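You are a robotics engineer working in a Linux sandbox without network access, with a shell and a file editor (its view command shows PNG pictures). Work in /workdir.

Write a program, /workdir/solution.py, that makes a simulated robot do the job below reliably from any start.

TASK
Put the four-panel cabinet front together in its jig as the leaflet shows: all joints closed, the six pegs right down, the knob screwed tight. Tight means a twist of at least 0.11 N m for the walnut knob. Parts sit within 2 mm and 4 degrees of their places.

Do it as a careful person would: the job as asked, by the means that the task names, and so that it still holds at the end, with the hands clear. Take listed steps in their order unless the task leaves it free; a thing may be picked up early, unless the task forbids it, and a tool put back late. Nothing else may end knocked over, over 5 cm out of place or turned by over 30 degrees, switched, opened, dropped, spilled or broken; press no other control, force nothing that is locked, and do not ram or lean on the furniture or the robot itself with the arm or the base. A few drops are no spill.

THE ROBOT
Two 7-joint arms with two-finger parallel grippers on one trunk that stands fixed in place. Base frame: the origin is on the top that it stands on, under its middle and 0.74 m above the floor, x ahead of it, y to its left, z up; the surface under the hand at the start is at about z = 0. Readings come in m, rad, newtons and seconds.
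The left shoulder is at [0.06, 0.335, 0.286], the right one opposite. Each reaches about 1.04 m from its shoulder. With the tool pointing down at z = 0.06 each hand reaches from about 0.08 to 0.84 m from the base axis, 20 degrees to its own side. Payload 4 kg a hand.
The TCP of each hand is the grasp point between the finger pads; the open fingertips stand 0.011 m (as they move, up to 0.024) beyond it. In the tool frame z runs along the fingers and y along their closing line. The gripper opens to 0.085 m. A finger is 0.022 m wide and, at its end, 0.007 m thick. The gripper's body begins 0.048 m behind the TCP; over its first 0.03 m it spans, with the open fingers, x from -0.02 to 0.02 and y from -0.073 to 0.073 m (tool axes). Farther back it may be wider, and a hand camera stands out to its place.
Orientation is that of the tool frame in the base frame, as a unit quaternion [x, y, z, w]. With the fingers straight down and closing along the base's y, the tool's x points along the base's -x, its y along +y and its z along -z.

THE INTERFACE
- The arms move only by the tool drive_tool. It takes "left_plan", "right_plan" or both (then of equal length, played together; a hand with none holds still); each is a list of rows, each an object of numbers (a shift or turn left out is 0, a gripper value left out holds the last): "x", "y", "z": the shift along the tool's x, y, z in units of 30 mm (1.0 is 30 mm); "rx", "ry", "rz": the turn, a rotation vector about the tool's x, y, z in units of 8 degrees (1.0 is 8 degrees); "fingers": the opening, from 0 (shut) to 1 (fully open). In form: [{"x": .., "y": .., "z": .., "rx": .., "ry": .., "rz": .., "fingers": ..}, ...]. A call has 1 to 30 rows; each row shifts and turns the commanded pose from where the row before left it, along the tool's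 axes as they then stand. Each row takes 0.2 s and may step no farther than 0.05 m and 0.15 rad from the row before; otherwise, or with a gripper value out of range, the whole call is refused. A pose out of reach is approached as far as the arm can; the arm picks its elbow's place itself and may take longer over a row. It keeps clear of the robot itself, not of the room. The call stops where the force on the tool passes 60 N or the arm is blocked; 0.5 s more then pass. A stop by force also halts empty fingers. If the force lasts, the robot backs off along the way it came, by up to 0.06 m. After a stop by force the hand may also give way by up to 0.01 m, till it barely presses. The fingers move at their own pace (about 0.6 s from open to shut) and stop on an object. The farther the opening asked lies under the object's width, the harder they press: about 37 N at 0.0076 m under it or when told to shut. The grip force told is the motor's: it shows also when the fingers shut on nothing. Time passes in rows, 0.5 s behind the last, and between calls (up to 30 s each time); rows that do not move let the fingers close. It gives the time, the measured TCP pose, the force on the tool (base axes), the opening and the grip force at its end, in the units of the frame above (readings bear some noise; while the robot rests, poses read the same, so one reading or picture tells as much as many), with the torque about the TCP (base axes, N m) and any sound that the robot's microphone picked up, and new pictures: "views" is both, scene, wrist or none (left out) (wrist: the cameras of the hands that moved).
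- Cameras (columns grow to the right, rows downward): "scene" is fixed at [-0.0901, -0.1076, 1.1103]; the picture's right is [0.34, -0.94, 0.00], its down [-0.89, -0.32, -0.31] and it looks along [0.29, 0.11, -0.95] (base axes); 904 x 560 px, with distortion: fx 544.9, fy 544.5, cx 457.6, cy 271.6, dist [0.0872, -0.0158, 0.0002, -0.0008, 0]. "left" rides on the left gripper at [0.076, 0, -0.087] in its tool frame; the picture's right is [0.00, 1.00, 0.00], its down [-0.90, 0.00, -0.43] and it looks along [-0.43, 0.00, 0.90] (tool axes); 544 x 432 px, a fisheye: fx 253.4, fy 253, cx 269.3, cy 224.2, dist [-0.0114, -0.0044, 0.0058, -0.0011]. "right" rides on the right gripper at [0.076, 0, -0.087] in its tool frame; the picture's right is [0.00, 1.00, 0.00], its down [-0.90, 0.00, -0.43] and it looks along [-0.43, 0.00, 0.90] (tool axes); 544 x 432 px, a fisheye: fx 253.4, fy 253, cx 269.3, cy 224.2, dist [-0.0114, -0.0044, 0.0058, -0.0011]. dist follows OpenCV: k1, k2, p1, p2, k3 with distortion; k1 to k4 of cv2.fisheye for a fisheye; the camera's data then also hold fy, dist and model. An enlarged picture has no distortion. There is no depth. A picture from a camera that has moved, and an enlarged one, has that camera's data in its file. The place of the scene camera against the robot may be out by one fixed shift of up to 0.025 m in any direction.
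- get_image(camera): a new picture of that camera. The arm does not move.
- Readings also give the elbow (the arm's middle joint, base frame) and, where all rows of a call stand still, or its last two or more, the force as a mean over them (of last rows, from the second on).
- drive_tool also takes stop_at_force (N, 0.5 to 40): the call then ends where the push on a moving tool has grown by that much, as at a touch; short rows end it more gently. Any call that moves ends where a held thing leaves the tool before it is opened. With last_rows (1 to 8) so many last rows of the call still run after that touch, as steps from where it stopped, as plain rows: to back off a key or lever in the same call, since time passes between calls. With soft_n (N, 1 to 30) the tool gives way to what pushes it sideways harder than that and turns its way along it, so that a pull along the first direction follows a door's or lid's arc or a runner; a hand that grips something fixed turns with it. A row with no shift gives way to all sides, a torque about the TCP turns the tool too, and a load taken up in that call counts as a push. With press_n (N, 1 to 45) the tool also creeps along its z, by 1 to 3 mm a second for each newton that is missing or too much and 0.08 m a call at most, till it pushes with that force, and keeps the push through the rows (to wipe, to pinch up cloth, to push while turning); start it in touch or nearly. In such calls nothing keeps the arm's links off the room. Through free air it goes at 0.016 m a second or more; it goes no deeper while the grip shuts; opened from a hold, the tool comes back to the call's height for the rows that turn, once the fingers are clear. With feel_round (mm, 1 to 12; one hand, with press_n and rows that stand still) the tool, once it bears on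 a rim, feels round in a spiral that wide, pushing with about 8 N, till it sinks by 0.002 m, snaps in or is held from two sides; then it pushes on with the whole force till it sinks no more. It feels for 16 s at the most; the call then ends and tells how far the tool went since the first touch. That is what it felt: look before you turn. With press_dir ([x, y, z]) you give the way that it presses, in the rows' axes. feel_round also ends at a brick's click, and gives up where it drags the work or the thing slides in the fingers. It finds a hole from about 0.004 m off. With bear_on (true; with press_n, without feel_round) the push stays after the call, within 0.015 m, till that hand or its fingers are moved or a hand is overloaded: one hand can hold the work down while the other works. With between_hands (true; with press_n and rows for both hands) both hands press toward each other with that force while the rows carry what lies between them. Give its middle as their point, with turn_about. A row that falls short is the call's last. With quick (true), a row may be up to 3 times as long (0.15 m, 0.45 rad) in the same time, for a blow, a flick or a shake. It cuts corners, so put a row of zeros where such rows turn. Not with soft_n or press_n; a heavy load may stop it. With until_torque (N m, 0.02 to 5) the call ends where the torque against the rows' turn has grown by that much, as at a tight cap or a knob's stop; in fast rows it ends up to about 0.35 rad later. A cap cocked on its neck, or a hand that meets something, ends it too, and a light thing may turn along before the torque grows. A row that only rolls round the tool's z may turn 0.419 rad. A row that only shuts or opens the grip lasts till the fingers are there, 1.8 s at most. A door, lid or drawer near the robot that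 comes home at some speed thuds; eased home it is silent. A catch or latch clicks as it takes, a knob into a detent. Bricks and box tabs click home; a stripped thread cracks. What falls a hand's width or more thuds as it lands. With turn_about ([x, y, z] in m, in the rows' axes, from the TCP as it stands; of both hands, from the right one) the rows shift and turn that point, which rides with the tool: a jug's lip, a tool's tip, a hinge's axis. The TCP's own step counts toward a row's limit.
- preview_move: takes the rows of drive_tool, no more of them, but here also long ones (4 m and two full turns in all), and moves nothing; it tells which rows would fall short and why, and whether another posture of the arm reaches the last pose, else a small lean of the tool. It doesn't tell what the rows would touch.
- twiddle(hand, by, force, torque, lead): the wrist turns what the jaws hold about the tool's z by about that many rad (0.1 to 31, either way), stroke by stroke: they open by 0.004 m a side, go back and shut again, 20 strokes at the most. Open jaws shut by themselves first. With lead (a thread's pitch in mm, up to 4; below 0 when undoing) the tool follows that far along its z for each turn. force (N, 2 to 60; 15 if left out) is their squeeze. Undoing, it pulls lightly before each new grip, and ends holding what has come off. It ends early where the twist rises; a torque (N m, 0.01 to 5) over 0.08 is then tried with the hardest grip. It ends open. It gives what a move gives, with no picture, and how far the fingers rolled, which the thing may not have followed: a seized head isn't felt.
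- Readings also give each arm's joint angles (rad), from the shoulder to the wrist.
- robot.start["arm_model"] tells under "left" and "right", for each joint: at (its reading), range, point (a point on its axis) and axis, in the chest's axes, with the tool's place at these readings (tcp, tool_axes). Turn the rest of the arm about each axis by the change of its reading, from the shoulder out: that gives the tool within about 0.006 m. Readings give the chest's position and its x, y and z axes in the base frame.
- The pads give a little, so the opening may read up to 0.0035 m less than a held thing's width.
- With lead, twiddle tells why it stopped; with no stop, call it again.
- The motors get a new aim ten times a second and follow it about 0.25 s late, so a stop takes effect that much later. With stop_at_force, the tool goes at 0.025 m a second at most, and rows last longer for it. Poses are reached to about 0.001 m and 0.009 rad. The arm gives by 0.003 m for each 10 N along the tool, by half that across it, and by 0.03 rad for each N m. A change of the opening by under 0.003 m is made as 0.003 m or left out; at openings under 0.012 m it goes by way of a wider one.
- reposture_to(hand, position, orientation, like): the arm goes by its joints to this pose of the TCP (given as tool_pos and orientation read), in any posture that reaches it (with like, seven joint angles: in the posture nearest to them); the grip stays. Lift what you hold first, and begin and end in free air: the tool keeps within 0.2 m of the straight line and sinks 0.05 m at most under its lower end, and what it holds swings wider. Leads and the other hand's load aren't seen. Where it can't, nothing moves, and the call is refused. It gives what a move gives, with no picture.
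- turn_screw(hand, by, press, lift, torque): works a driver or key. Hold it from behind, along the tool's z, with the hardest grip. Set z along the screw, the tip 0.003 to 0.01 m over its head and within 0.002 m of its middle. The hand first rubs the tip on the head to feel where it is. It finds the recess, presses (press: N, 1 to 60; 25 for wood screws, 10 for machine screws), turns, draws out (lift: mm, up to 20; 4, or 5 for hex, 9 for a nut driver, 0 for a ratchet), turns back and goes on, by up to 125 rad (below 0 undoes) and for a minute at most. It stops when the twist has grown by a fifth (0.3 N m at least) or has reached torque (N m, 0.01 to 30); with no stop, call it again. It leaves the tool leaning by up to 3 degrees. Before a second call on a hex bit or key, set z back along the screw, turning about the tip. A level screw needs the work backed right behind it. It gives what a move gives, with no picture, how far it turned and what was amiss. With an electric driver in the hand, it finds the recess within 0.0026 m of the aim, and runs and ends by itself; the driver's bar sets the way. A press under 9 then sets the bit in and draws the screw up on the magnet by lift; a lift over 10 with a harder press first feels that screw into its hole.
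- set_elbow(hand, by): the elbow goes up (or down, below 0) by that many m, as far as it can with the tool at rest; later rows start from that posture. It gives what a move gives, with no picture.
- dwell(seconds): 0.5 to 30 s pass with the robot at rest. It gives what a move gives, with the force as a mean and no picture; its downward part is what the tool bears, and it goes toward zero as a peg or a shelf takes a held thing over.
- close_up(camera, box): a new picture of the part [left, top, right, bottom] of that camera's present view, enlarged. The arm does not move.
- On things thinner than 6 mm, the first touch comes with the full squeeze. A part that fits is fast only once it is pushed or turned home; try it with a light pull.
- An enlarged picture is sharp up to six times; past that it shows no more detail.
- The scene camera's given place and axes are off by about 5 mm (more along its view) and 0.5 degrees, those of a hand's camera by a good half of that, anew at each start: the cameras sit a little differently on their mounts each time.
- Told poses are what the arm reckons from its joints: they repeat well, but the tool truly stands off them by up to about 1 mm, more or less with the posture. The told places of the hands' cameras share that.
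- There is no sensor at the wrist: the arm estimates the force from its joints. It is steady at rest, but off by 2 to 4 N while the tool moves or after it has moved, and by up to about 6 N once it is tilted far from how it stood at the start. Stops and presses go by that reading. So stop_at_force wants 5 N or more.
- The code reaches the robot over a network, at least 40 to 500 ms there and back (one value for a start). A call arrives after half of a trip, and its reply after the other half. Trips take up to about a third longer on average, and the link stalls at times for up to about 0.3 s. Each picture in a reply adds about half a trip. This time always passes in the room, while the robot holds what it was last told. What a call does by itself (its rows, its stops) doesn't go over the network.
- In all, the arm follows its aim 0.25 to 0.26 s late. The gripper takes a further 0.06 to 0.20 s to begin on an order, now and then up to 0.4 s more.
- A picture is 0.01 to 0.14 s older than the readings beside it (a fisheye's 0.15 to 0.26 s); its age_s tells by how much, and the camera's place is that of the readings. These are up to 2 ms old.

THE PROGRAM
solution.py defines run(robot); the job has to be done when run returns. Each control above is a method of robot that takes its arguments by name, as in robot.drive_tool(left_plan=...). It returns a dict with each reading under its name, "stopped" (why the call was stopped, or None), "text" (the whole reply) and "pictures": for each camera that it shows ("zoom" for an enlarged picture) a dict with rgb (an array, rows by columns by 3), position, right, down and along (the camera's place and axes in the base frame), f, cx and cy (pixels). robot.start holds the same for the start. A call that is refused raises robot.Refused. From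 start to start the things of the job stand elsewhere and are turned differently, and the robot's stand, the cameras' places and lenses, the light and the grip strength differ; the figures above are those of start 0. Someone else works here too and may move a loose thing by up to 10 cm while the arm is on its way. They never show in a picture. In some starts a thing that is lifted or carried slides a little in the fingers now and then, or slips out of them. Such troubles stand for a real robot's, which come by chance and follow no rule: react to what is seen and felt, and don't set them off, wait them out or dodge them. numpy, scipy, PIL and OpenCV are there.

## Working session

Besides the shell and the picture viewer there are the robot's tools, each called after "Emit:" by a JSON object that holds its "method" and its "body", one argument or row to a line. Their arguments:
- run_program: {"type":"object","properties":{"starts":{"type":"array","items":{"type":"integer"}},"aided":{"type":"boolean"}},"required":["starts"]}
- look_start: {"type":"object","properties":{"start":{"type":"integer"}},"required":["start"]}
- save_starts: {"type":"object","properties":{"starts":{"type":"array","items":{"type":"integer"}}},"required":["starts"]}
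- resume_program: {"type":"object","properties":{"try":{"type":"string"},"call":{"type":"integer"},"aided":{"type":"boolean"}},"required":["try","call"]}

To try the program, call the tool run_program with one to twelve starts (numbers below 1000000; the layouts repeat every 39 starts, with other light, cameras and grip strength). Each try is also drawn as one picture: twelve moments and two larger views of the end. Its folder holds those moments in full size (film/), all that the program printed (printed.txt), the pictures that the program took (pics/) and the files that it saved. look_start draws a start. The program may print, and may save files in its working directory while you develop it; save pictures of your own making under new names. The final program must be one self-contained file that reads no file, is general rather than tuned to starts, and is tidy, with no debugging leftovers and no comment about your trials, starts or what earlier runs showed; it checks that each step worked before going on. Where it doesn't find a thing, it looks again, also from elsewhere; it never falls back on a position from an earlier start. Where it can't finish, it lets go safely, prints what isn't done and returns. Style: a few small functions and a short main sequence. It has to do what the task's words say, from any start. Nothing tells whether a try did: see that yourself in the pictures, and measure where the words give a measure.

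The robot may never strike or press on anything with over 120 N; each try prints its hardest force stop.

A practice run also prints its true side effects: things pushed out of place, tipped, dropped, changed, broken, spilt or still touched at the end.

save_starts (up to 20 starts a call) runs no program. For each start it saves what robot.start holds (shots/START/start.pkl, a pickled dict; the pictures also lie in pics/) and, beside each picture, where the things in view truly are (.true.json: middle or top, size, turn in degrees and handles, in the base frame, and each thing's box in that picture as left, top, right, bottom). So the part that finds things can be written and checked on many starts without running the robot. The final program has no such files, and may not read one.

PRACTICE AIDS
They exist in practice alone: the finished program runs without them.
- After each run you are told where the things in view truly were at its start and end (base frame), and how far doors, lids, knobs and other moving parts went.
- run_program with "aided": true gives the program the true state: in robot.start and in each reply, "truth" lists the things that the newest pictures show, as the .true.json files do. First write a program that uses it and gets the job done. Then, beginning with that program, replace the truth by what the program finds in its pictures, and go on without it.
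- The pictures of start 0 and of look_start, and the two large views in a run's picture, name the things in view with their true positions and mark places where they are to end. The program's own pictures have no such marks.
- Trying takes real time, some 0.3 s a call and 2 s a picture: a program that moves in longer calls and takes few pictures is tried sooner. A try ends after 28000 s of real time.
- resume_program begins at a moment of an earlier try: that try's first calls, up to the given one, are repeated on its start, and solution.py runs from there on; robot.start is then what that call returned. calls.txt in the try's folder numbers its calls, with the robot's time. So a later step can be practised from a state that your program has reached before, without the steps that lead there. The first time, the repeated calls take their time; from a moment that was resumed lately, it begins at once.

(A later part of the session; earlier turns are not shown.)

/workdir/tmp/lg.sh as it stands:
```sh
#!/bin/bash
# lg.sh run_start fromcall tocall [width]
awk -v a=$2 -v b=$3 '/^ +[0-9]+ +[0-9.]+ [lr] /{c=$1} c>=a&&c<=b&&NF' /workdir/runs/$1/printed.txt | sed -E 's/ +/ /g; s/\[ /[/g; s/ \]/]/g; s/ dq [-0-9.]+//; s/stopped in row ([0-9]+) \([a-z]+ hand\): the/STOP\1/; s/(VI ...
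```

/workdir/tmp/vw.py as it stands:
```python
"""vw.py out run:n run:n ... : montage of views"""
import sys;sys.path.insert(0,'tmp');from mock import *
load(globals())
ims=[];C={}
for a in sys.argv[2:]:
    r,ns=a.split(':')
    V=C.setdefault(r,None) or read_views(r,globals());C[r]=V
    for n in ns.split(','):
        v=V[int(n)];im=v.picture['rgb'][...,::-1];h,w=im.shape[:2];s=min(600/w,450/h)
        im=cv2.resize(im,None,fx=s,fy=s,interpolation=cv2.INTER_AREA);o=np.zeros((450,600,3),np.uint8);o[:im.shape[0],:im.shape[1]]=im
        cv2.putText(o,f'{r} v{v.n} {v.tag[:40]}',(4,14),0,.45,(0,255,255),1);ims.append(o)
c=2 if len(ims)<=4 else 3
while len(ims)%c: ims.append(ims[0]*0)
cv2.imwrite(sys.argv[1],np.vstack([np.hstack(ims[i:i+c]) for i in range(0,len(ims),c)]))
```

View /workdir/runs/030_start738/film.png

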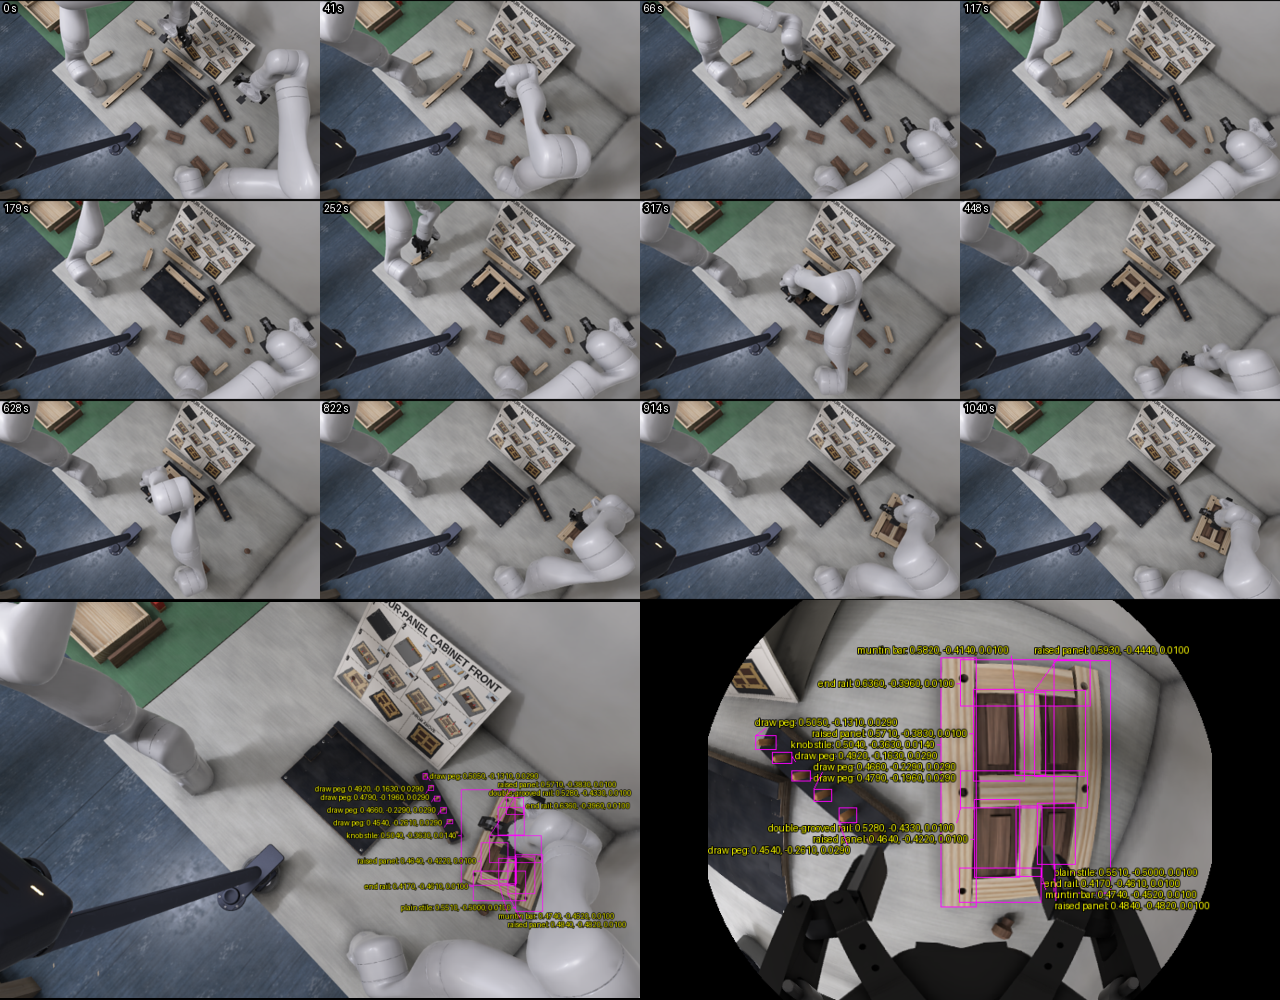

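```bash
cd /workdir; tmp/lg.sh 030_start738 359 410 | cut -c1-230; ls runs/030_start738 | head -30
```

```text
 360 772.7 r move travel n23 to [507.8 66.5 126.7] err [0.52 -1.08 0.3] [-0. 3. -7.] w 85.1 F [0.2 -0.4 1.1] 
 VIEW 69 check_place
 MEASURE v69 stile knob stile True moved [-0.55 0.66] 0.0 jig [193.23 95.2] 94.5 | knob stile off [-1.05 0.05] 179.4 z [0.0, 0.028] tilt 0
 362 774.7 r come_down take n 2 to [507.2 67.1 52.7] err [0.87 -0.14 0.1] [1. -1. -4.] w 42.0 F [0.1 -0.1 1.2] 
 363 776.6 r feel come_down n 6 to [507.2 67.1 26.7] err [0.27 -0.44 0.1] [3. 0. 4.] w 42.0 F [0.3 0. 1.3] 
 364 778.3 r fingers 0.0 err [0.07 -0.24 -0.] w 31.8 F [0.3 -0.3 0.8] 
 365 780.0 r go bring n 5 to [507.2 67.1 126.7] err [0.07 -0.64 0.4] [-0. 0. 4.] w 31.8 F [0.5 -0.1 -0.6] 
 366 785.9 r move travel n26 to [251.6 32.4 138.7] err [0.43 0.1 -0.09] [-3. 3. -3.] w 31.8 F [1.2 0.9 0.3] 
 367 787.4 r go set_down n 4 to [251.6 32.4 60.7] err [-0.07 -0. -0.29] [-0. -3. -3.] w 31.8 F [0.5 0.9 0.7] 
 368 789.0 r feel set_down n 5 to [251.6 32.4 38.7] err [0.53 1.4 17.81] [6. -8. -1.] w 0.0 F [0.6 2.7 2.2] STOP5 force on the tool changed
 369 791.8 r let_go set_down n 4 to [251.5 33.4 156.5] err [0.03 -1.38 -4.1] [-4. 1. -0.] w 85.1 F [1. 0.3 0.1] 
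 370 793.4 r move travel n 4 to [251.6 52.6 138.9] err [-0.32 0.69 -0.75] [-2. 4. 3.] w 85.1 F [0.8 0.1 2.3] 
 VIEW 70 check_place
 MEASURE v70 stile knob stile False moved [0. 0.] 0.0 jig [-60. 0.] -90.0 | knob stile off [-23.49 -0.6] 179.9 z [0.012, 0.04] tilt 0
the knob stile is not where it was thought to be; trying again
 372 795.5 r move travel n 5 to [213.4 -63.6 265.] err [0.39 0.29 0.31] [4. -2. 0.] w 85.1 F [0.2 1. 0.7] 
 VIEW 71 look_at
 374 799.1 r move travel n 5 to [210. -38.1 199.] err [0.19 0. -0.09] [-5. 3. 2.] w 85.1 F [-0.3 -0.6 1.7] 
 VIEW 72 look_at
 MEASURE v72 stile False moved [0. 0.] 0.0 jig [-35.5 -2.35] 90.1 | knob stile off [1. -3.] 0.0 z [0.012, 0.04] tilt 0
 MEASURE v72 fallen stile False moved [0. 0.] 0.0 jig [-35.5 -2.35] 90.1 | knob stile off [1. -3.] 0.0 z [0.012, 0.04] tilt 0
 VIEW 73 set_right
 377 810.9 r move travel n 9 to [273. -33. 148.7] err [0.4 0.6 0.11] [0. 3. 1.] w 85.1 F [1. 0.1 1.9] 
 VIEW 74 check_place
 MEASURE v74 stile True moved [2.27 5.79] -0.4 jig [-36.24 0.43] 89.7 | knob stile off [0.27 -0.21] -0.4 z [0.012, 0.04] tilt 0
 379 812.4 r come_down take n 2 to [275.1 -27.2 74.7] err [-0.95 -0.39 0.31] [-1. 4. 0.] w 54.2 F [0.3 0. 1.7] 
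 380 814.2 r feel come_down n 6 to [275.1 -27.2 48.7] err [1.05 0.01 0.41] [0. 3. 0.] w 54.2 F [-0.9 0.2 4.7] 
 381 816.0 r fingers 0.0 err [0.55 -0.29 0.41] w 31.8 F [0. -0.5 6.5] 
 382 817.8 r go bring n 5 to [275.1 -27.2 148.7] err [-0.35 -0.79 0.11] [-3. 8. 2.] w 31.8 F [0.2 0.9 -4.4] 
 383 822.2 r move travel n18 to [480.6 -398.2 136.7] err [0.58 -0.03 0.2] [-2. -4. 4.] w 31.8 F [-0.8 1.7 -2.9] 
 384 823.8 r go set_down n 4 to [480.6 -398.2 58.7] err [0.58 0.77 -0.4] [0. 2. -0.] w 0.0 F [0.7 0. 1.2] STOP4 held thing left the tool;
 385 825.9 r let_go clear_han n 4 to [481.3 -397.4 158.3] err [-0.15 0. 0.] [-2. 0. 0.] w 85.1 F [1.6 -0.6 -0.5] 
the stile slipped out of the fingers; trying again
 386 827.2 r move travel n 3 to [405. -397.4 253.] err [-0.5 -0.4 -0.4] [-2. -2. -2.] w 85.1 F [1.3 0.8 0.8] 
 VIEW 75 look_at
 388 831.5 r move travel n 8 to [474.9 -480. 173.] err [0.1 0.21 -1.] [4. 2. -0.] w 85.1 F [1.4 1.1 1.8] 
 VIEW 76 look_at
 MEASURE v76 stile True moved [1.96 1.57] 1.5 jig [204.66 -546.25] 3.6 | plain stile off [-1.04 0.57] -179.5 z [0.0, 0.02] tilt 0
FACE [2.03 2.49 1.5]
 VIEW 77 look_at
 MEASURE v77 stile True moved [0.23 -0.49] -0.2 jig [204.89 -546.74] 3.4 | plain stile off [-0.81 0.08] -179.8 z [0.0, 0.02] tilt 0
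 391 839.6 r move travel n16 to [520.4 -534.7 145.4] err [0.73 0.75 -0.57] [3. 2. 6.] w 85.1 F [1.1 0.2 1.9] 
 VIEW 78 drag
 MEASURE v78 stile knob stile True moved [0.17 0.4] 0.2 jig [205.07 -546.34] 3.6 | plain stile off [-0.64 0.48] -179.5 z [0.0, 0.02] tilt 0
 393 841.5 r fingers 0.0 err [0.24 0.25 0.46] w 0.0 F [1. 0.8 2.2] 
 394 846.8 r feel drag n23 to [513.6 -548. 40.] err [0.47 0.5 5.12] [2. -3. 2.] w 0.0 F [-1.2 0.9 10.3] 
 395 849.8 r drag plan_fetc n12 to [548.6 -487.4 40.] err [2.77 -2.32 5.42] [-3. -7. -1.] w 0.0 F [-1.3 -2. 12.9] 
 396 851.8 r let_go drag n 4 to [557.8 -475.7 143.8] err [-1.32 2. -5.78] [1. 6. 1.] w 84.7 F [-0.3 -0.2 1.6] 
the knob stile had to be drawn clear; trying again
 397 855.9 r move travel n17 to [484.2 -446.2 253.] err [-0.2 0.3 -0.5] [4. -1. -3.] w 84.7 F [1.6 -0.5 -0.1] 
 VIEW 79 look_at
 399 859.6 r move travel n 5 to [453. -315.9 173.] err [0.29 0.2 0.] [2. 1. -0.] w 84.7 F [0.9 -0.7 0.5] 
 VIEW 80 look_at
 MEASURE v80 stile True moved [-0.59 -0.47] 0.8 jig [207.69 -356.29] 13.0 | knob stile off [-0.59 0.53] -0.2 z [0.0, 0.028] tilt 0
FACE [2. 2.54 1.44]
 VIEW 81 look_at
 MEASURE v81 stile True moved [-0.43 0.11] 0.0 jig [207.25 -356.18] 13.0 | knob stile off [-1.03 0.63] -0.2 z [0.0, 0.028] tilt 0
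 402 862.5 r move travel n 6 to [488.7 -361. 126.7] err [-0.22 -0.27 -0.4] [-4. 4. -2.] w 84.7 F [0.3 1.4 2.] 
 VIEW 82 check_place
 MEASURE v82 stile knob stile True moved [0.56 -1.5] -0.2 jig [207.81 -357.69] -167.3 | knob stile off [-0.47 -0.87] 179.6 z [0.0, 0.028] tilt 0
 404 864.5 r come_down take n 2 to [489.3 -362.4 52.7] err [-0.15 -0.28 -0.] [2. -4. 2.] w 42.3 F [1.5 -0.2 1.1] 
 405 866.5 r feel come_down n 6 to [489.3 -362.4 26.7] err [-0.05 -0.38 8.7] [-8. -3. 4.] w 42.7 F [0. 1.6 3.7] STOP6 force on the tool changed
 406 868.6 r let_go clear_han n 4 to [489. -362.2 135.4] err [0.51 -0.67 -0.1] [6. 3. -2.] w 85.1 F [-0.5 -0.4 1.9] 
the knob stile or something else was in the way of the fingers; trying again
 407 870.1 r move travel n 3 to [442.3 -355.9 253.] err [0.47 0.07 0.5] [4. -4. -8.] w 85.1 F [1.1 0. 1.1] 
 VIEW 83 look_at
 409 873.9 r move travel n 4 to [453. -315.9 173.] err [-0.01 0.1 0.2] [-0. -0. -0.] w 85.1 F [0.2 0.4 1.8] 
 VIEW 84 look_at
 MEASURE v84 stile True moved [-0.36 -0.72] -1.1 jig [207.93 -356.53] 13.0 | knob stile off [-0.36 0.28] -0.1 z [0.0, 0.028] tilt 0
FACE [2.01 2.59 1.45]
 VIEW 85 set_right
calls.txt
film
film.png
pics
printed.txt
solution.py
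state_0.pkl
state_104.pkl
state_123.pkl
state_143.pkl
state_168.pkl
state_193.pkl
state_217.pkl
state_242.pkl
state_311.pkl
state_359.pkl
state_49.pkl
state_86.pkl
views.pkl
```

```bash
cd /workdir; tmp/lg.sh 030_start660 352 500 | grep -v "move travel\|let_go" | cut -c1-210 | head -130
```

```text
 352 709.6 r feel press_dow n17 to [415.2 -111.6 65.6] err [1.21 0.62 14.17] [2. -8. -2.] w 0.0 F [-1.2 -1.1 1.4] STOP15 force on the tool change
TOP peg 0.17182679972803783
STEP drive_peg call 353 clock 711.4
 VIEW 69 check_place
 MEASURE v69 peg True moved [4.68 0.91] 0.0 jig [184.71 -163.36] 68.0 | draw peg off [4.07 1.7] 179.0 z [0.008, 0.05] tilt 0
 356 714.8 r come_down take n 2 to [496.1 -161.3 84.9] err [-0.47 -0.9 -0.25] [-6. 2. 3.] w 18.1 F [-3.7 -1.5 0.8] 
 357 716.5 r feel come_down n 6 to [496.1 -161.3 58.9] err [-0.67 0.3 -0.15] [2. 0. 3.] w 18.1 F [-2. -2.2 -1.] 
 358 717.5 r fingers 0.0 err [-0.67 0.1 0.15] w 8.1 F [-1.8 -2.3 -0.8] 
 359 719.3 r go bring n 5 to [496.1 -161.3 158.9] err [-0.47 0.1 0.45] [2. 2. 3.] w 8.1 F [-2.9 1.4 -0.1] 
 361 722.0 r fingers 85.0 err [0.11 0.52 0.02] w 85.3 F [-3.7 -1.3 -0.3] 
DROPPED ON PURPOSE peg [461.1 -68.7 162.2]
the peg slipped out of the fingers; trying again
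 VIEW 70 look_at
 VIEW 71 find_pegs
 MEASURE v71 peg True moved [-3.31 0.25] 0.0 jig [129.35 -294.01] 70.0 | draw peg off [-13.24 -30.97] -179.0 z [0.008, 0.05] tilt 0
 MEASURE v71 peg True moved [-2.73 -0.18] 0.0 jig [141.92 -261.56] 70.0 | draw peg off [-0.68 1.49] -179.0 z [0.008, 0.05] tilt 0
 MEASURE v71 peg True moved [-2.51 -0.47] 0.0 jig [154.12 -228.96] 70.0 | draw peg off [-0.5 1.09] -179.0 z [0.008, 0.05] tilt 0
 MEASURE v71 peg True moved [-1.76 -0.74] 0.0 jig [166.85 -196.35] 70.0 | draw peg off [-0.77 0.7] -179.0 z [0.008, 0.05] tilt 0
 MEASURE v71 peg False moved [0. 0.] 0.0 jig [180.6 -162.72] 70.0 | draw peg off [12.96 34.33] -179.0 z [0.008, 0.05] tilt 0
 MEASURE v71 peg False moved [0. 0.] 0.0 jig [192.58 -129.84] 70.0 | draw peg off [24.93 67.22] -179.0 z [0.008, 0.05] tilt 0
 VIEW 72 look_at
PATCH 150 186
 VIEW 73 look_at
PATCH 45 269
RECT (547.3580932617188, -48.47956848144531) 40.0 6.0 90.0
 VIEW 74 drag
 MEASURE v74 fallen peg True moved [0.7 -0.7] 0.5 jig [236.74 -51.26] 90.5 | draw peg off [0.06 0.82] -90.5 z [-0.002, 0.01] tilt 90
 371 741.1 r fingers 0.0 err [-0.15 0.01 -0.28] w 0.0 F [-0.6 -1.5 -0.7] 
 372 746.7 r feel drag n23 to [544.2 -49.2 26.] err [0.33 1.72 7.02] [5. -11. 0.] w 0.0 F [-1.2 -2.1 -0.4] STOP23 force on the tool change
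 373 751.3 r drag plan_fetc n20 to [484.5 56.4 33.] err [4. -3.52 -7.4] [-11. -0. -7.] w 0.0 F [1.7 -7.3 12.7] 
the fallen peg had to be drawn clear; trying again
 VIEW 75 look_at
 VIEW 76 find_pegs
 MEASURE v76 peg True moved [-3.1 -0.04] 0.0 jig [129.56 -294.3] 70.0 | draw peg off [-13.03 -31.26] -179.0 z [0.008, 0.05] tilt 0
 MEASURE v76 peg True moved [-2.61 -0.43] 0.0 jig [142.04 -261.81] 70.0 | draw peg off [-0.56 1.23] -179.0 z [0.008, 0.05] tilt 0
 MEASURE v76 peg True moved [-2.46 -0.91] 0.0 jig [154.17 -229.41] 70.0 | draw peg off [-0.45 0.64] -179.0 z [0.008, 0.05] tilt 0
 MEASURE v76 peg True moved [-1.64 -1.] 0.0 jig [166.97 -196.61] 70.0 | draw peg off [-0.66 0.45] -179.0 z [0.008, 0.05] tilt 0
 MEASURE v76 peg False moved [0. 0.] 0.0 jig [180.6 -162.72] 70.0 | draw peg off [12.96 34.33] -179.0 z [0.008, 0.05] tilt 0
 MEASURE v76 peg False moved [0. 0.] 0.0 jig [192.58 -129.84] 70.0 | draw peg off [24.93 67.22] -179.0 z [0.008, 0.05] tilt 0
 VIEW 77 look_at
PATCH 150 233
 VIEW 78 look_at
PATCH 45 259
RECT (547.057861328125, -40.95552062988281) 6.804511070251465 39.51850509643555 6.009006023406982
 VIEW 79 drag
 MEASURE v79 fallen peg True moved [0.51 0.06] 0.5 jig [236.26 -42.98] 96.5 | draw peg off [-0.43 0.1] -89.4 z [0.0, 0.008] tilt 90
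 384 774.8 r fingers 0.0 err [0.54 0.14 -0.1] w 0.0 F [-1.9 -2.5 -1.2] 
 385 780.3 r feel drag n23 to [544. -39.3 26.] err [0.3 0.35 7.32] [1. -11. -2.] w 0.0 F [-1.4 -0.6 0.7] STOP23 force on the tool change
 386 783.3 r drag plan_fetc n12 to [483.7 -4. 33.3] err [5.32 -1.1 -7.7] [-4. -9. -4.] w 0.0 F [3.9 -5.8 9.5] 
the fallen peg had to be drawn clear; trying again
 VIEW 80 look_at
 VIEW 81 find_pegs
 MEASURE v81 peg True moved [-0.67 -1.13] 0.0 jig [129.14 -294.3] 68.0 | draw peg off [-13.45 -31.26] 179.0 z [0.008, 0.05] tilt 0
 MEASURE v81 peg True moved [-1.25 -1.22] 0.0 jig [141.69 -261.94] 68.0 | draw peg off [-0.92 1.1] 179.0 z [0.008, 0.05] tilt 0
 MEASURE v81 peg True moved [-1.71 -1.03] 0.0 jig [154.35 -229.31] 68.0 | draw peg off [-0.27 0.74] 179.0 z [0.008, 0.05] tilt 0
 MEASURE v81 peg True moved [-2.14 -0.75] 0.0 jig [167.05 -196.58] 68.0 | draw peg off [-0.58 0.47] 179.0 z [0.008, 0.05] tilt 0
 MEASURE v81 peg False moved [0. 0.] 0.0 jig [182.31 -163.38] 68.0 | draw peg off [14.67 33.68] 179.0 z [0.008, 0.05] tilt 0
 MEASURE v81 peg False moved [0. 0.] 0.0 jig [195.43 -130.94] 68.0 | draw peg off [27.78 66.13] 179.0 z [0.008, 0.05] tilt 0
 VIEW 82 look_at
 MEASURE v82 peg True moved [-3.3 0.] 0.0 jig [102.6 0.] -0.0 | draw peg off [-2.11 114.03] 120.0 z [0.014, 0.056] tilt 0
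 VIEW 83 press_down
 395 796.7 r come_down press_dow n 2 to [413.9 2. 123.6] err [-0.29 0.57 -0.23] [-2. -1. 0.] w 0.0 F [-3.1 -2. -0.1] 
 396 798.5 r feel come_down n 6 to [413.9 2. 97.6] err [0.11 0.87 0.27] [-2. -1. 0.] w 0.0 F [-1. -2.8 -1.] 
 397 802.4 r feel press_dow n17 to [413.9 2. 65.6] err [0.01 -0.03 -0.33] [-2. -1. 0.] w 0.0 F [-1.6 -3.9 0.5] 
TOP peg -14.328173200271962
the set peg does not stand in its place; trying again
 VIEW 84 look_at
FRONT -29.300925919866415
 VIEW 85 look_at
 VIEW 86 find_pegs
 MEASURE v86 peg True moved [-3.45 -0.13] 0.0 jig [129.21 -294.39] 70.0 | draw peg off [-13.38 -31.35] -179.0 z [0.008, 0.05] tilt 0
 MEASURE v86 peg True moved [-2.96 -0.84] 0.0 jig [141.68 -262.21] 70.0 | draw peg off [-0.92 0.83] -179.0 z [0.008, 0.05] tilt 0
 MEASURE v86 peg True moved [-2.56 -1.2] 0.0 jig [154.07 -229.69] 70.0 | draw peg off [-0.55 0.36] -179.0 z [0.008, 0.05] tilt 0
 MEASURE v86 peg True moved [-1.81 -1.47] 0.0 jig [166.8 -197.08] 70.0 | draw peg off [-0.83 -0.02] -179.0 z [0.008, 0.05] tilt 0
 MEASURE v86 peg False moved [0. 0.] 0.0 jig [180.6 -162.72] 70.0 | draw peg off [12.96 34.33] -179.0 z [0.008, 0.05] tilt 0
 MEASURE v86 peg False moved [0. 0.] 0.0 jig [192.58 -129.84] 70.0 | draw peg off [24.93 67.22] -179.0 z [0.008, 0.05] tilt 0
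 VIEW 87 look_at
 MEASURE v87 peg False moved [0. 0.] 0.0 jig [105.9 -0.] -0.0 | draw peg off [1.19 114.03] 120.0 z [0.014, 0.056] tilt 0
 VIEW 88 look_at
PATCH 150 235
 VIEW 89 look_at
PATCH 45 208
RECT (547.7865600585938, -37.73723602294922) 40.0 6.0 90.0
 VIEW 90 drag
 MEASURE v90 fallen peg True moved [1.66 -0.19] 6.5 jig [238.14 -40.01] 96.5 | draw peg off [-0.56 1.07] 91.5 z [-0.002, 0.01] tilt 90
 412 829.5 r fingers 0.0 err [0.13 -0.06 -0.26] w 0.0 F [-2.3 -1.2 1.5] 
 413 835.0 r feel drag n23 to [545.6 -38.4 26.] err [-0.28 0.77 7.02] [-1. -21. 3.] w 0.0 F [-3.3 -2.3 2.5] STOP23 force on the tool change
 414 839.8 r drag plan_fetc n21 to [485.3 66.3 33.] err [7.8 -4.52 -7.5] [-5. 4. -8.] w 0.0 F [1.8 -8. 12.] 
the fallen peg had to be drawn clear; trying again
 VIEW 91 look_at
 VIEW 92 find_pegs
 MEASURE v92 peg True moved [-0.49 -1.21] 0.0 jig [129.32 -294.37] 68.0 | draw peg off [-13.27 -31.33] 179.0 z [0.008, 0.05] tilt 0
 MEASURE v92 peg True moved [-1.43 -1.15] 0.0 jig [141.5 -261.87] 68.0 | draw peg off [-1.1 1.18] 179.0 z [0.008, 0.05] tilt 0
 MEASURE v92 peg True moved [-2.16 -1.07] 0.0 jig [153.9 -229.34] 68.0 | draw peg off [-0.71 0.7] 179.0 z [0.008, 0.05] tilt 0
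 MEASURE v92 peg True moved [-2.42 -0.64] 0.0 jig [166.77 -196.47] 68.0 | draw peg off [-0.86 0.58] 179.0 z [0.008, 0.05] tilt 0
 MEASURE v92 peg False moved [0. 0.] 0.0 jig [182.31 -163.38] 68.0 | draw peg off [14.67 33.68] 179.0 z [0.008, 0.05] tilt 0
 MEASURE v92 peg False moved [0. 0.] 0.0 jig [195.43 -130.94] 68.0 | draw peg off [27.78 66.13] 179.0 z [0.008, 0.05] tilt 0
 VIEW 93 look_at
PATCH 150 216
 VIEW 94 look_at
PATCH 45 268
RECT (540.8177490234375, -20.907529830932617) 6.76846981048584 40.254581451416016 4.0856170654296875
 VIEW 95 drag
 MEASURE v95 fallen peg True moved [0.4 0.03] 0.5 jig [229.91 -22.96] 94.6 | draw peg off [-0.78 0.12] 90.6 z [-0.002, 0.01] tilt 90
 425 858.0 r fingers 0.0 err [-0.51 0.6 -0.4] w 0.0 F [-2.3 -2.2 -0.9] 
 426 863.2 r feel drag n23 to [541.2 -20.9 24.6] err [1.48 0.68 6.77] [-0. -7. -2.] w 0.0 F [-1.8 -3. 8.6] 
 427 865.4 r drag plan_fetc n 8 to [502.2 1.6 24.6] err [3.95 -0.72 -1.03] [-2. -11. -4.] w 0.0 F [3.1 -4.7 9.6] 
the fallen peg had to be drawn clear; trying again
 VIEW 96 look_at
 VIEW 97 find_pegs
 MEASURE v97 peg True moved [-0.79 1.51] 0.0 jig [129.02 -294.66] 68.0 | draw peg off [-13.57 -31.62] 179.0 z [0.008, 0.05] tilt 0
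 MEASURE v97 peg True moved [-1.5 1.36] 0.0 jig [141.44 -262.36] 68.0 | draw peg off [-1.17 0.68] 179.0 z [0.008, 0.05] tilt 0
 MEASURE v97 peg True moved [-1.96 1.55] 0.0 jig [154.1 -229.73] 68.0 | draw peg off [-0.52 0.32] 179.0 z [0.008, 0.05] tilt 0
 MEASURE v97 peg True moved [-2.24 1.66] 0.0 jig [166.94 -197.17] 68.0 | draw peg off [-0.69 -0.11] 179.0 z [0.008, 0.05] tilt 0
 MEASURE v97 peg False moved [0. 0.] 0.0 jig [182.31 -166.38] 68.0 | draw peg off [14.67 30.68] 179.0 z [0.008, 0.05] tilt 0
 MEASURE v97 peg False moved [0. 0.] 0.0 jig [195.43 -133.94] 68.0 | draw peg off [27.78 63.13] 179.0 z [0.008, 0.05] tilt 0
 VIEW 98 look_at
PATCH 150 178
 VIEW 99 look_at
PATCH 45 261
RECT (528.2098999023438, -17.909597396850586) 39.72732925415039 6.695233345031738 82.14668273925781
 VIEW 100 check_place
 MEASURE v100 fallen peg True moved [0. 0.] 0.0 jig [216.91 -19.98] 82.1 | draw peg off [-0.79 0.09] -89.9 z [0.0, 0.009] tilt 90
 438 880.6 r come_down take n 2 to [524.8 -42.6 51.2] err [-0.4 0.31 -0.11] [-3. -1. -1.] w 30.5 F [-1.8 -0.6 0.4] 
 439 882.4 r feel come_down n 6 to [524.8 -42.6 25.2] err [-0.2 -0.29 -0.01] [-3. -1. -1.] w 30.5 F [-1.1 -2.3 -1.] 
 440 883.5 r fingers 0.0 err [-0. -0.49 0.19] w 8.1 F [-0.5 -1.8 -0.1] 
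 441 885.1 r go bring n 5 to [517.7 -94.4 103.5] err [-0.35 -0.86 0.36] [5. -3. -2.] w 8.1 F [-1.2 -0.1 -1.3] 
 VIEW 101 bring_over
FOUND [-2.2 1.85 0.] 1.0111593
 444 891.8 r go lower_ont n 4 to [433.4 -6.7 85.9] err [-0.06 -0.97 0.37] [0. 1. 0.] w 8.1 F [-2.1 -0.9 0.9] 
```

```bash
cd /workdir; tmp/lg.sh 030_start646 335 404 | grep -v "move travel\|let_go\|MEASURE v[0-9]* peg " | cut -c1-210 | head -60; echo; tmp/lg.sh 030_start660 452 505 | grep -v "move travel\|let_go\|MEASURE v[0-9]* peg .*0.008, 0.05" | cut -c1-200 | head -50
```

```text
 VIEW 62 check_place
 337 728.5 r come_down take n 2 to [473.1 -408.5 84.9] err [0.37 -0.33 0.55] [4. -4. 2.] w 18.4 F [0.4 1.9 -0.1] 
 338 730.4 r feel come_down n 6 to [473.1 -408.5 58.9] err [0.57 -0.03 0.45] [4. -2. 2.] w 18.4 F [-0.4 0.5 0.2] 
 339 731.6 r fingers 0.0 err [0.57 -0.03 0.35] w 8.0 F [-0.4 0.4 0.2] 
 340 733.2 r go bring n 5 to [473.1 -408.5 158.9] err [-0.23 0.17 0.65] [4. -2. 2.] w 8.0 F [-1.4 1.8 -2.3] 
 342 735.7 r fingers 85.0 err [0.26 -0.3 -0.04] w 85.2 F [-0.6 0.8 -1.7] 
DROPPED ON PURPOSE peg [438.1 -341. 162.5]
the peg slipped out of the fingers; trying again
 VIEW 63 look_at
 VIEW 64 find_pegs
 VIEW 65 look_at
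 VIEW 66 look_at
PATCH 150 345
 VIEW 67 look_at
PATCH 45 292
RECT (382.3394470214844, -334.9016418457031) 7.281999588012695 41.93575668334961 80.13418579101562
 352 751.7 r REPOSTURE [-0.3 0.06 -0.29 2.26 0.02 0.83 0.] -> [0.2 0.33 0. 2.1 0.27 0.81 1.] got [0.19 0.33 -0.01 2.09 0.27 0.81 1.] 
 VIEW 68 drag
 MEASURE v68 fallen peg True moved [0.28 0.6] 0.6 jig [71.02 -136.38] 170.6 | draw peg off [0.62 0.7] 90.7 z [0.011, 0.021] tilt 90
 355 754.4 r fingers 0.0 err [-0.15 0.05 -0.31] w 0.0 F [-1.5 1.4 -0.7] 
 356 759.7 r feel drag n23 to [382. -338.1 38.] err [0.11 -0.16 7.41] [-8. 2. -4.] w 0.0 F [-0.8 2. 2.2] STOP23 force on the tool change
 357 764.6 r drag plan_fetc n21 to [382.1 -458.3 45.4] err [0.5 4.1 -19.5] [13. -5. 6.] w 0.0 F [-0.5 10.1 12.] 
the fallen peg had to be drawn clear; trying again
 VIEW 69 look_at
 VIEW 70 find_pegs
 VIEW 71 look_at
PATCH 150 703
 VIEW 72 look_at
PATCH 45 232
RECT (381.9205322265625, -338.56378173828125) 6.082762718200684 38.63376235961914 80.53767395019531
 VIEW 73 drag
 MEASURE v73 fallen peg True moved [-0.13 -0.75] -0.6 jig [70.18 -141.39] 169.8 | draw peg off [0.79 -0.31] 90.0 z [0.011, 0.021] tilt 90
 368 784.0 r fingers 0.0 err [0.07 0.09 -0.25] w 0.0 F [0.5 0.9 0.5] 
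 369 789.2 r feel drag n23 to [384.8 -341.8 38.] err [-0.07 0.52 7.61] [1. 4. 3.] w 0.0 F [0.1 2.6 0.8] STOP23 force on the tool change
 370 793.9 r drag plan_fetc n20 to [384.7 -461.3 45.6] err [0.6 2.2 -19.7] [6. -2. 1.] w 0.0 F [-0.6 6.8 11.2] 
the fallen peg had to be drawn clear; trying again
 VIEW 74 look_at
 VIEW 75 find_pegs
 VIEW 76 look_at
PATCH 150 612
 VIEW 77 look_at
PATCH 45 278
RECT (381.14276123046875, -347.57354736328125) 6.853647708892822 41.121883392333984 80.13418579101562
 VIEW 78 drag
 MEASURE v78 fallen peg True moved [-7.75 2.21] 6.8 jig [61.76 -147.42] 176.8 | draw peg off [-6.61 1.63] -83.1 z [0.011, 0.021] tilt 90
 381 810.6 r fingers 0.0 err [-0.17 0.24 0.12] w 0.0 F [-1.7 0.9 0.5] 
 382 816.0 r feel drag n23 to [373.4 -345.4 36.6] err [-0.29 0.67 7.06] [4. 4. -1.] w 0.0 F [-0.9 0.1 1.8] STOP23 force on the tool change
 383 819.0 r drag plan_fetc n12 to [373.1 -414.7 43.7] err [0.1 3.6 -19.5] [4. -4. 6.] w 0.0 F [-2.1 8. 13.1] 
the fallen peg had to be drawn clear; trying again
 VIEW 79 look_at
 VIEW 80 find_pegs
 VIEW 81 look_at
PATCH 150 627
 VIEW 82 look_at
PATCH 45 272
RECT (383.2509765625, -341.4797058105469) 6.821054458618164 41.7705192565918 78.31063079833984
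 VIEW 83 drag
 MEASURE v83 fallen peg True moved [-1.31 0.07] 0.0 jig [70.32 -143.49] 168.2 | draw peg off [-0.06 0.59] -89.7 z [0.01, 0.022] tilt 90
 394 832.0 r fingers 0.0 err [0.01 0.19 -0.18] w 0.0 F [-1. 0.8 -1.4] 
 395 837.4 r feel drag n23 to [381.9 -341.4 36.6] err [-0.74 0.51 7.06] [-0. -0. -0.] w 0.0 F [-1.7 0.7 1.3] STOP23 force on the tool change

STEP drive_peg call 452 clock 910.7
 VIEW 103 check_place
 455 914.0 r come_down take n 2 to [478.1 -195. 84.9] err [-0.73 -0.16 -0.45] [-4. -2. 0.] w 18.1 F [-1.8 -1.1 0.9] 
 456 915.8 r feel come_down n 6 to [478.1 -195. 58.9] err [-0.13 -0.26 0.35] [-4. -2. 0.] w 18.1 F [-1.5 -1.3 0.2] 
 457 916.8 r fingers 0.0 err [-0.13 -0.16 0.35] w 8.1 F [-1.6 -1.4 0.1] 
 458 918.4 r go bring n 5 to [478.1 -195. 158.9] err [-0.13 0.34 0.35] [-4. -0. 0.] w 8.1 F [-0.2 -1.5 -1.4] 
 SOUND None clock: 922.1 | left_tool_pos: [0.3812, 0.5609, 0.3986] | left_orientation: [0.93, 0.298, 0.205, -0.066] | left_force: [-0.9, -1.5, 0.3] | left_mean force: [-0
 460 922.1 r fingers 85.0 err [0.73 -0.82 0.3] w 84.8 F [-3.8 -0.3 -1.4] 
DROPPED ON PURPOSE peg [470.9 -1.7 164.7]
the peg slipped out of the fingers; trying again
 VIEW 104 look_at
 VIEW 105 find_pegs
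 MEASURE v105 peg False moved [0. 0.] 0.0 jig [192.58 -129.84] 70.0 | draw peg off [88.93 -15.78] -170.0 z [0.014, 0.056] tilt 0
 VIEW 106 look_at
PATCH 150 44
 VIEW 107 look_at
PATCH 45 7
 VIEW 108 look_at
PATCH 150 391
PATCH 45 0
 VIEW 109 look_at
PATCH 150 19
 VIEW 110 look_at
PATCH 45 15
 474 939.0 r move park n10 to [380. -418. 400.] err [0.6 -0.19 0.3] [-4. 2. 0.] w 84.8 F [-1.7 -2.4 -1.1] 
 VIEW 111 look_at
PATCH 150 0
 VIEW 112 look_at
PATCH 150 18
 VIEW 113 look_at
PATCH 45 3
 VIEW 114 look_at
PATCH 150 0
 VIEW 115 look_at
PATCH 150 0
 486 963.9 l move park n18 to [380. 560. 400.] err [1.4 -0.7 0.1] [-2. 4. 1.] w 84.8 F [-1.2 -3.6 -0.2] 
 VIEW 116 look_at
PATCH 150 0
 489 968.6 r move park n 7 to [380. -418. 400.] err [0.4 0.11 0.] [-4. -1. -4.] w 84.8 F [-2.5 -2. 0.1] 
 VIEW 117 look_at
PATCH 150 0
 492 973.3 l move park n 7 to [380. 560. 400.] err [0.7 -0.1 1.] [1. 3. -3.] w 84.8 F [-1.8 -2.9 -1.3] 
 493 977.9 r REPOSTURE [-0.01 -0.28 0.17 1.88 0.1 1.1 -0.11] -> [-0.66 -0.05 0. 2.41 0. 0.78 -1.44] got [-0.58 -0.05 0.07 2.41 0.01 0.78 -1.45] 
 VIEW 118 look_at
PATCH 150 0
 496 983.5 r move park n19 to [380. -418. 400.] err [-0.2 0.51 0.4] [-2. 3. 1.] w 84.8 F [-2.6 0.5 -0.9] 
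 497 987.8 l REPOSTURE [0.28 -0.2 0.73 1.78 0.22 1.09 -0.21] -> [-0.67 -0.04 0. 2.41 0. 0.78 -1.42] got [-0.49 -0.05 0.18 2.41 0.01 0.78 -1.43] 
 VIEW 119 look_at
PATCH 150 0
the peg is not to be found; trying again
```

```bash
cd /workdir; python3 tmp/vw.py tmp/a.jpg 030_start660:106,107,110 030_start646:67,72 030_start660:73 2>&1 | tail -3
```

```text
(no output)
```

View /workdir/tmp/a.jpg

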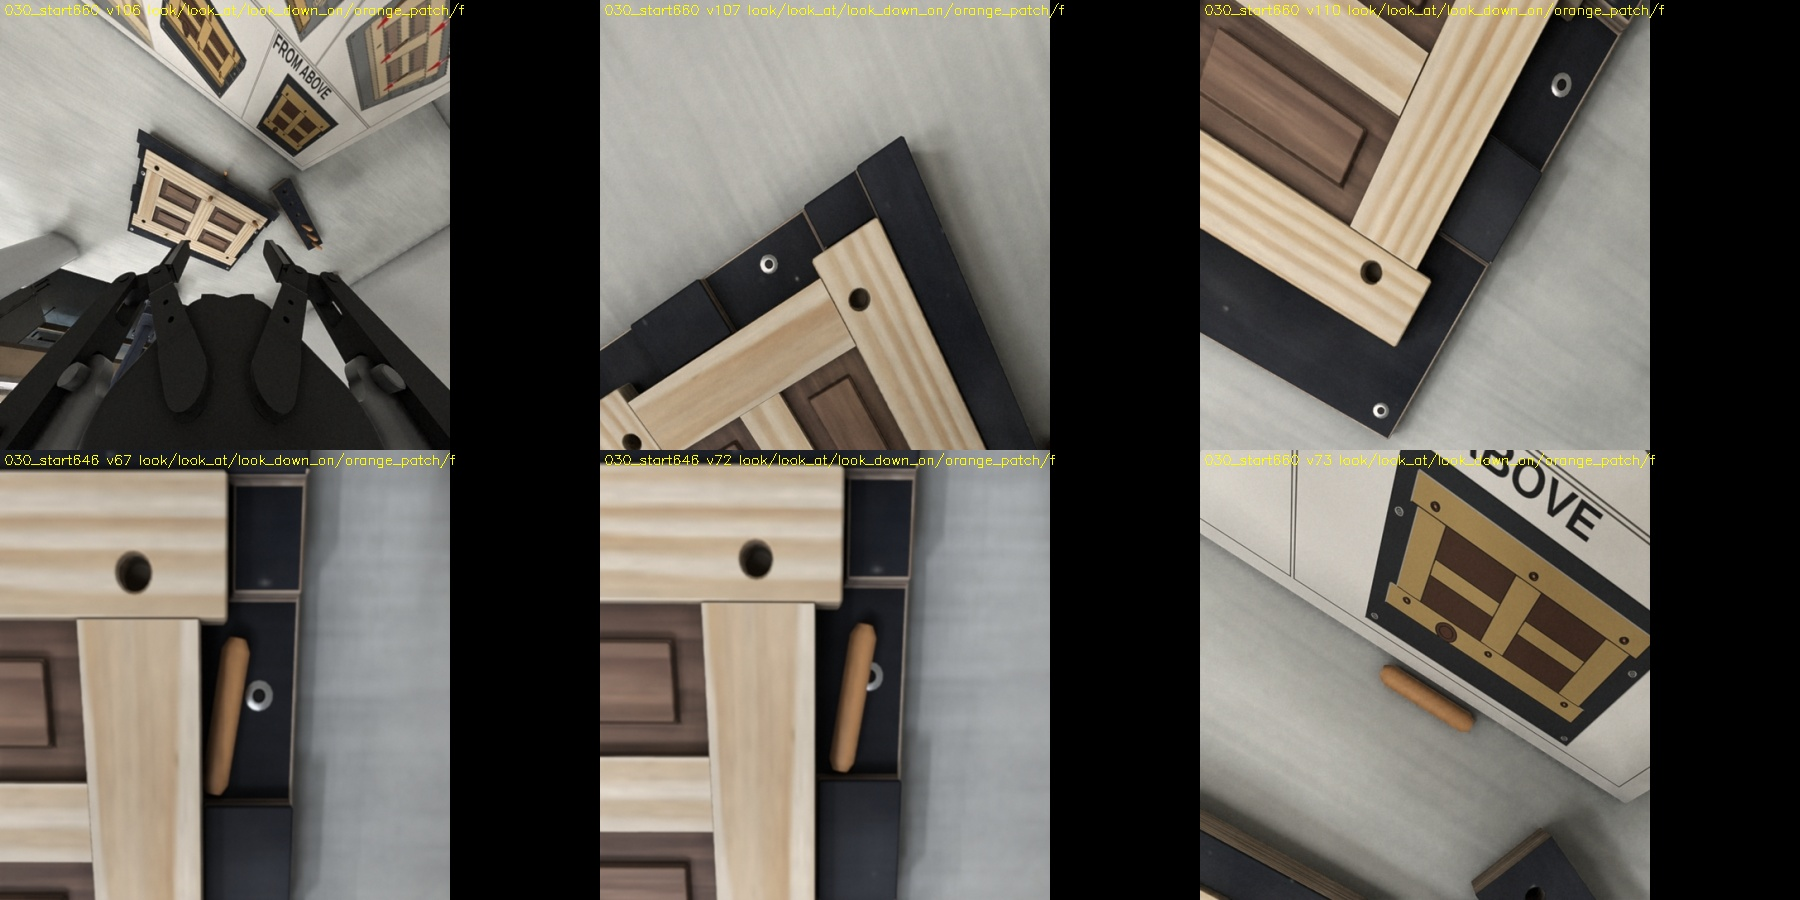

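```bash
cd /workdir; cat tmp/vw.py; ls tmp/t5*.py tmp/t6*.py; grep -l orange tmp/*.py; sed -n 1,60p tmp/t60.py
```

```text
"""vw.py out run:n run:n ... : montage of views"""
import sys;sys.path.insert(0,'tmp');from mock import *
load(globals())
ims=[];C={}
for a in sys.argv[2:]:
    r,ns=a.split(':')
    V=C.setdefault(r,None) or read_views(r,globals());C[r]=V
    for n in ns.split(','):
        v=V[int(n)];im=v.picture['rgb'][...,::-1];h,w=im.shape[:2];s=min(600/w,450/h)
        im=cv2.resize(im,None,fx=s,fy=s,interpolation=cv2.INTER_AREA);o=np.zeros((450,600,3),np.uint8);o[:im.shape[0],:im.shape[1]]=im
        cv2.putText(o,f'{r} v{v.n} {v.tag[:40]}',(4,14),0,.45,(0,255,255),1);ims.append(o)
c=2 if len(ims)<=4 else 3
while len(ims)%c: ims.append(ims[0]*0)
cv2.imwrite(sys.argv[1],np.vstack([np.hstack(ims[i:i+c]) for i in range(0,len(ims),c)]))
tmp/t5.py
tmp/t50.py
tmp/t51.py
tmp/t52.py
tmp/t53.py
tmp/t54.py
tmp/t55.py
tmp/t56.py
tmp/t57.py
tmp/t58.py
tmp/t59.py
tmp/t6.py
tmp/t60.py
tmp/t61.py
tmp/t62.py
tmp/t63.py
tmp/t64.py
tmp/t65.py
tmp/t66.py
tmp/t67.py
import sys;sys.path.insert(0,'tmp')
exec(open('tmp/t9.py').read().split("if __name__")[0])
def at2(run,call):
    st=pickle.load(open(f'runs/{run}/state_{call}.pkl','rb'))
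    robot,bench=setup(int(run.split('start')[1])%39)
    bench.parts=[Part(**p) for p in st['parts']];bench.leaflet=st['leaflet'];bench.jig.frame=st['jig']
    for a,s in zip(bench.arms,st['arms']):
        m=robot.arms[a.name]; m.joints=a.joints=s['joints']; m.aim=a.aim=a.measured=a.tool(a.joints); a.jig=s['jig']
    return bench
if __name__=='__main__':
    b=at2('027_start471',247)
    seat=SEATS[7]
    part=handiest(b,b.loose('muntin'),entries(b,seat))
    hold,goal=plan_fetch(b,part,entries(b,seat))
    print(hold.arm.name,part.frame[:3,3],yaw_of(part.frame),goal[:3,3])
    for a in b.arms: print(a.name,a.joints,a.aim[:3,3],parked(b,a))
    hover(b,part,hold,[part.frame])
    for a in b.arms: print(a.name,a.joints,a.aim[:3,3],parked(b,a))
    L,R=b.arms
    print(clearances(b,L,[L.joints],85,OVERHEAD,R.balls(R.joints)))
    try: park(b,L)
    except Trouble as e: print(e)
    for g in L.postures(rest_pose(b,L)):
        print('goal',g,workable(b,L,g,(),85,OVERHEAD,R.balls(R.joints)))
        line=joint_line(L.joints,g)
        print(np.array([clearances(b,L,[q],85,OVERHEAD,R.balls(R.joints)) for q in line[::4]]))
        break
```

```bash
cd /workdir; tmp/lg.sh 030_start713 338 400 | grep -v "move travel\|let_go\|MEASURE v[0-9]* peg .*0.008, 0.05\|move park" | cut -c1-200 | head -60; ls -la runs/030*/views.pkl
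```

```text
 338 735.4 l feel come_down n 6 to [443.1 -131.3 58.9] err [-0.46 0.35 -0.25] [-1. 3. 1.] w 17.8 F [0.7 -0.3 -0.9] 
 339 736.8 l fingers 0.0 err [-0.36 0.25 -0.05] w 8.1 F [0.8 -0.4 -0.7] 
 340 738.8 l go bring n 5 to [443.1 -131.3 158.9] err [-0.26 1.25 -0.15] [-1. 3. 1.] w 8.1 F [1.7 -0.7 -2.] 
 342 742.6 l fingers 85.0 err [-0.67 -0. -0.2] w 84.7 F [1.9 -0.3 1.5] 
DROPPED ON PURPOSE peg [431.3 65.1 165.9]
the peg slipped out of the fingers; trying again
 VIEW 67 look_at
 VIEW 68 find_pegs
 VIEW 69 look_at
 MEASURE v69 peg False moved [0. 0.] 0.0 jig [105.9 0.] 0.1 | draw peg off [-13.7 37.98] 76.0 z [0.032, 0.074] tilt 0
 VIEW 70 look_at
PATCH 150 343
PATCH 45 0
 VIEW 71 look_at
PATCH 150 110
PATCH 45 0
 VIEW 72 look_at
PATCH 150 0
 VIEW 73 look_at
PATCH 150 0
 VIEW 74 look_at
PATCH 150 0
 VIEW 75 look_at
PATCH 150 0
 362 792.3 l REPOSTURE [1.14 0.44 -0.2 1.76 0.11 0.95 0.18] -> [-1.26 -0.05 -1.02 2.39 -0.06 0.78 -2.86] got [-1.13 -0.04 -0.9 2.39 -0.06 0.78 -2.87] 
 VIEW 76 look_at
PATCH 150 0
 VIEW 77 look_at
PATCH 150 0
 VIEW 78 look_at
PATCH 150 0
 370 814.2 r REPOSTURE [0.45 -0.02 0.56 2.38 0.02 0.78 -2.] -> [0.03 -0.3 0. 1.9 -0. 1.11 0.] got [0.05 -0.3 0.01 1.9 0.01 1.11 -0.] 
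 VIEW 79 look_at
PATCH 150 0
 VIEW 80 look_at
PATCH 150 0
the peg is not to be found; trying again
 VIEW 81 look_at
 VIEW 82 find_pegs
 VIEW 83 look_at
 MEASURE v83 peg False moved [0. 0.] 0.0 jig [105.9 0.] 0.1 | draw peg off [-13.7 37.98] 76.0 z [0.032, 0.074] tilt 0
 VIEW 84 look_at
PATCH 150 267
PATCH 45 0
 VIEW 85 look_at
PATCH 150 48
 VIEW 86 look_at
PATCH 45 57
RECT (430.9582824707031, 64.98212432861328) 7.0 7.0 90.0
 VIEW 87 check_place
 MEASURE v87 peg True moved [0.2 -0.4] 0.0 jig [119.95 -37.74] 90.1 | draw peg off [0.26 0.21] 166.0 z [0.032, 0.074] tilt 0
 391 849.6 l come_down take n 2 to [431.3 64.2 108.9] err [-0.66 -0.51 0.45] [1. 2. -2.] w 30.3 F [0.7 0.2 -0.8] 
 392 852.5 l feel come_down n 6 to [431.3 64.2 82.9] err [-0.06 0.29 -0.25] [-0. -0. -0.] w 30.3 F [1.9 -0.5 1.9] 
 393 854.1 l fingers 0.0 err [-0.66 -0.51 -0.15] w 8.1 F [1.3 0. 1.2] 
 394 856.2 l go bring n 5 to [431.3 64.2 182.9] err [-0.46 -0.31 0.15] [-0. -0. -0.] w 8.1 F [2.3 -0.2 -0.8] 
 VIEW 88 bring_over
FOUND [-1. 0.65 0.] 0.97619724
 397 860.9 l go lower_ont n 3 to [416.3 102.6 90.9] err [-0.3 -0.13 -0.45] [2. -4. 3.] w 8.1 F [0.5 0.9 -0.3] 
 398 865.4 l feel lower_ont n18 to [416.3 102.6 63.9] err [-0.2 -0.73 0.65] [-3. 2. -2.] w 8.1 F [0.6 1.1 0.9] 
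LOWERED -0.3451490471313008
-rw-r--r-- 1 agent agent  83958214 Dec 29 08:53 runs/030_start625/views.pkl
-rw-r--r-- 1 agent agent  76243054 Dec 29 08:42 runs/030_start646/views.pkl
-rw-r--r-- 1 agent agent  88074349 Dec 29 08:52 runs/030_start655/views.pkl
-rw-r--r-- 1 agent agent 243086666 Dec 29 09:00 runs/030_start660/views.pkl
-rw-r--r-- 1 agent agent  81269129 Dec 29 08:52 runs/030_start701/views.pkl
-rw-r--r-- 1 agent agent  96506518 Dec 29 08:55 runs/030_start713/views.pkl
-rw-r--r-- 1 agent agent  85750754 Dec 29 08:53 runs/030_start726/views.pkl
-rw-r--r-- 1 agent agent  96619712 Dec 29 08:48 runs/030_start738/views.pkl
```

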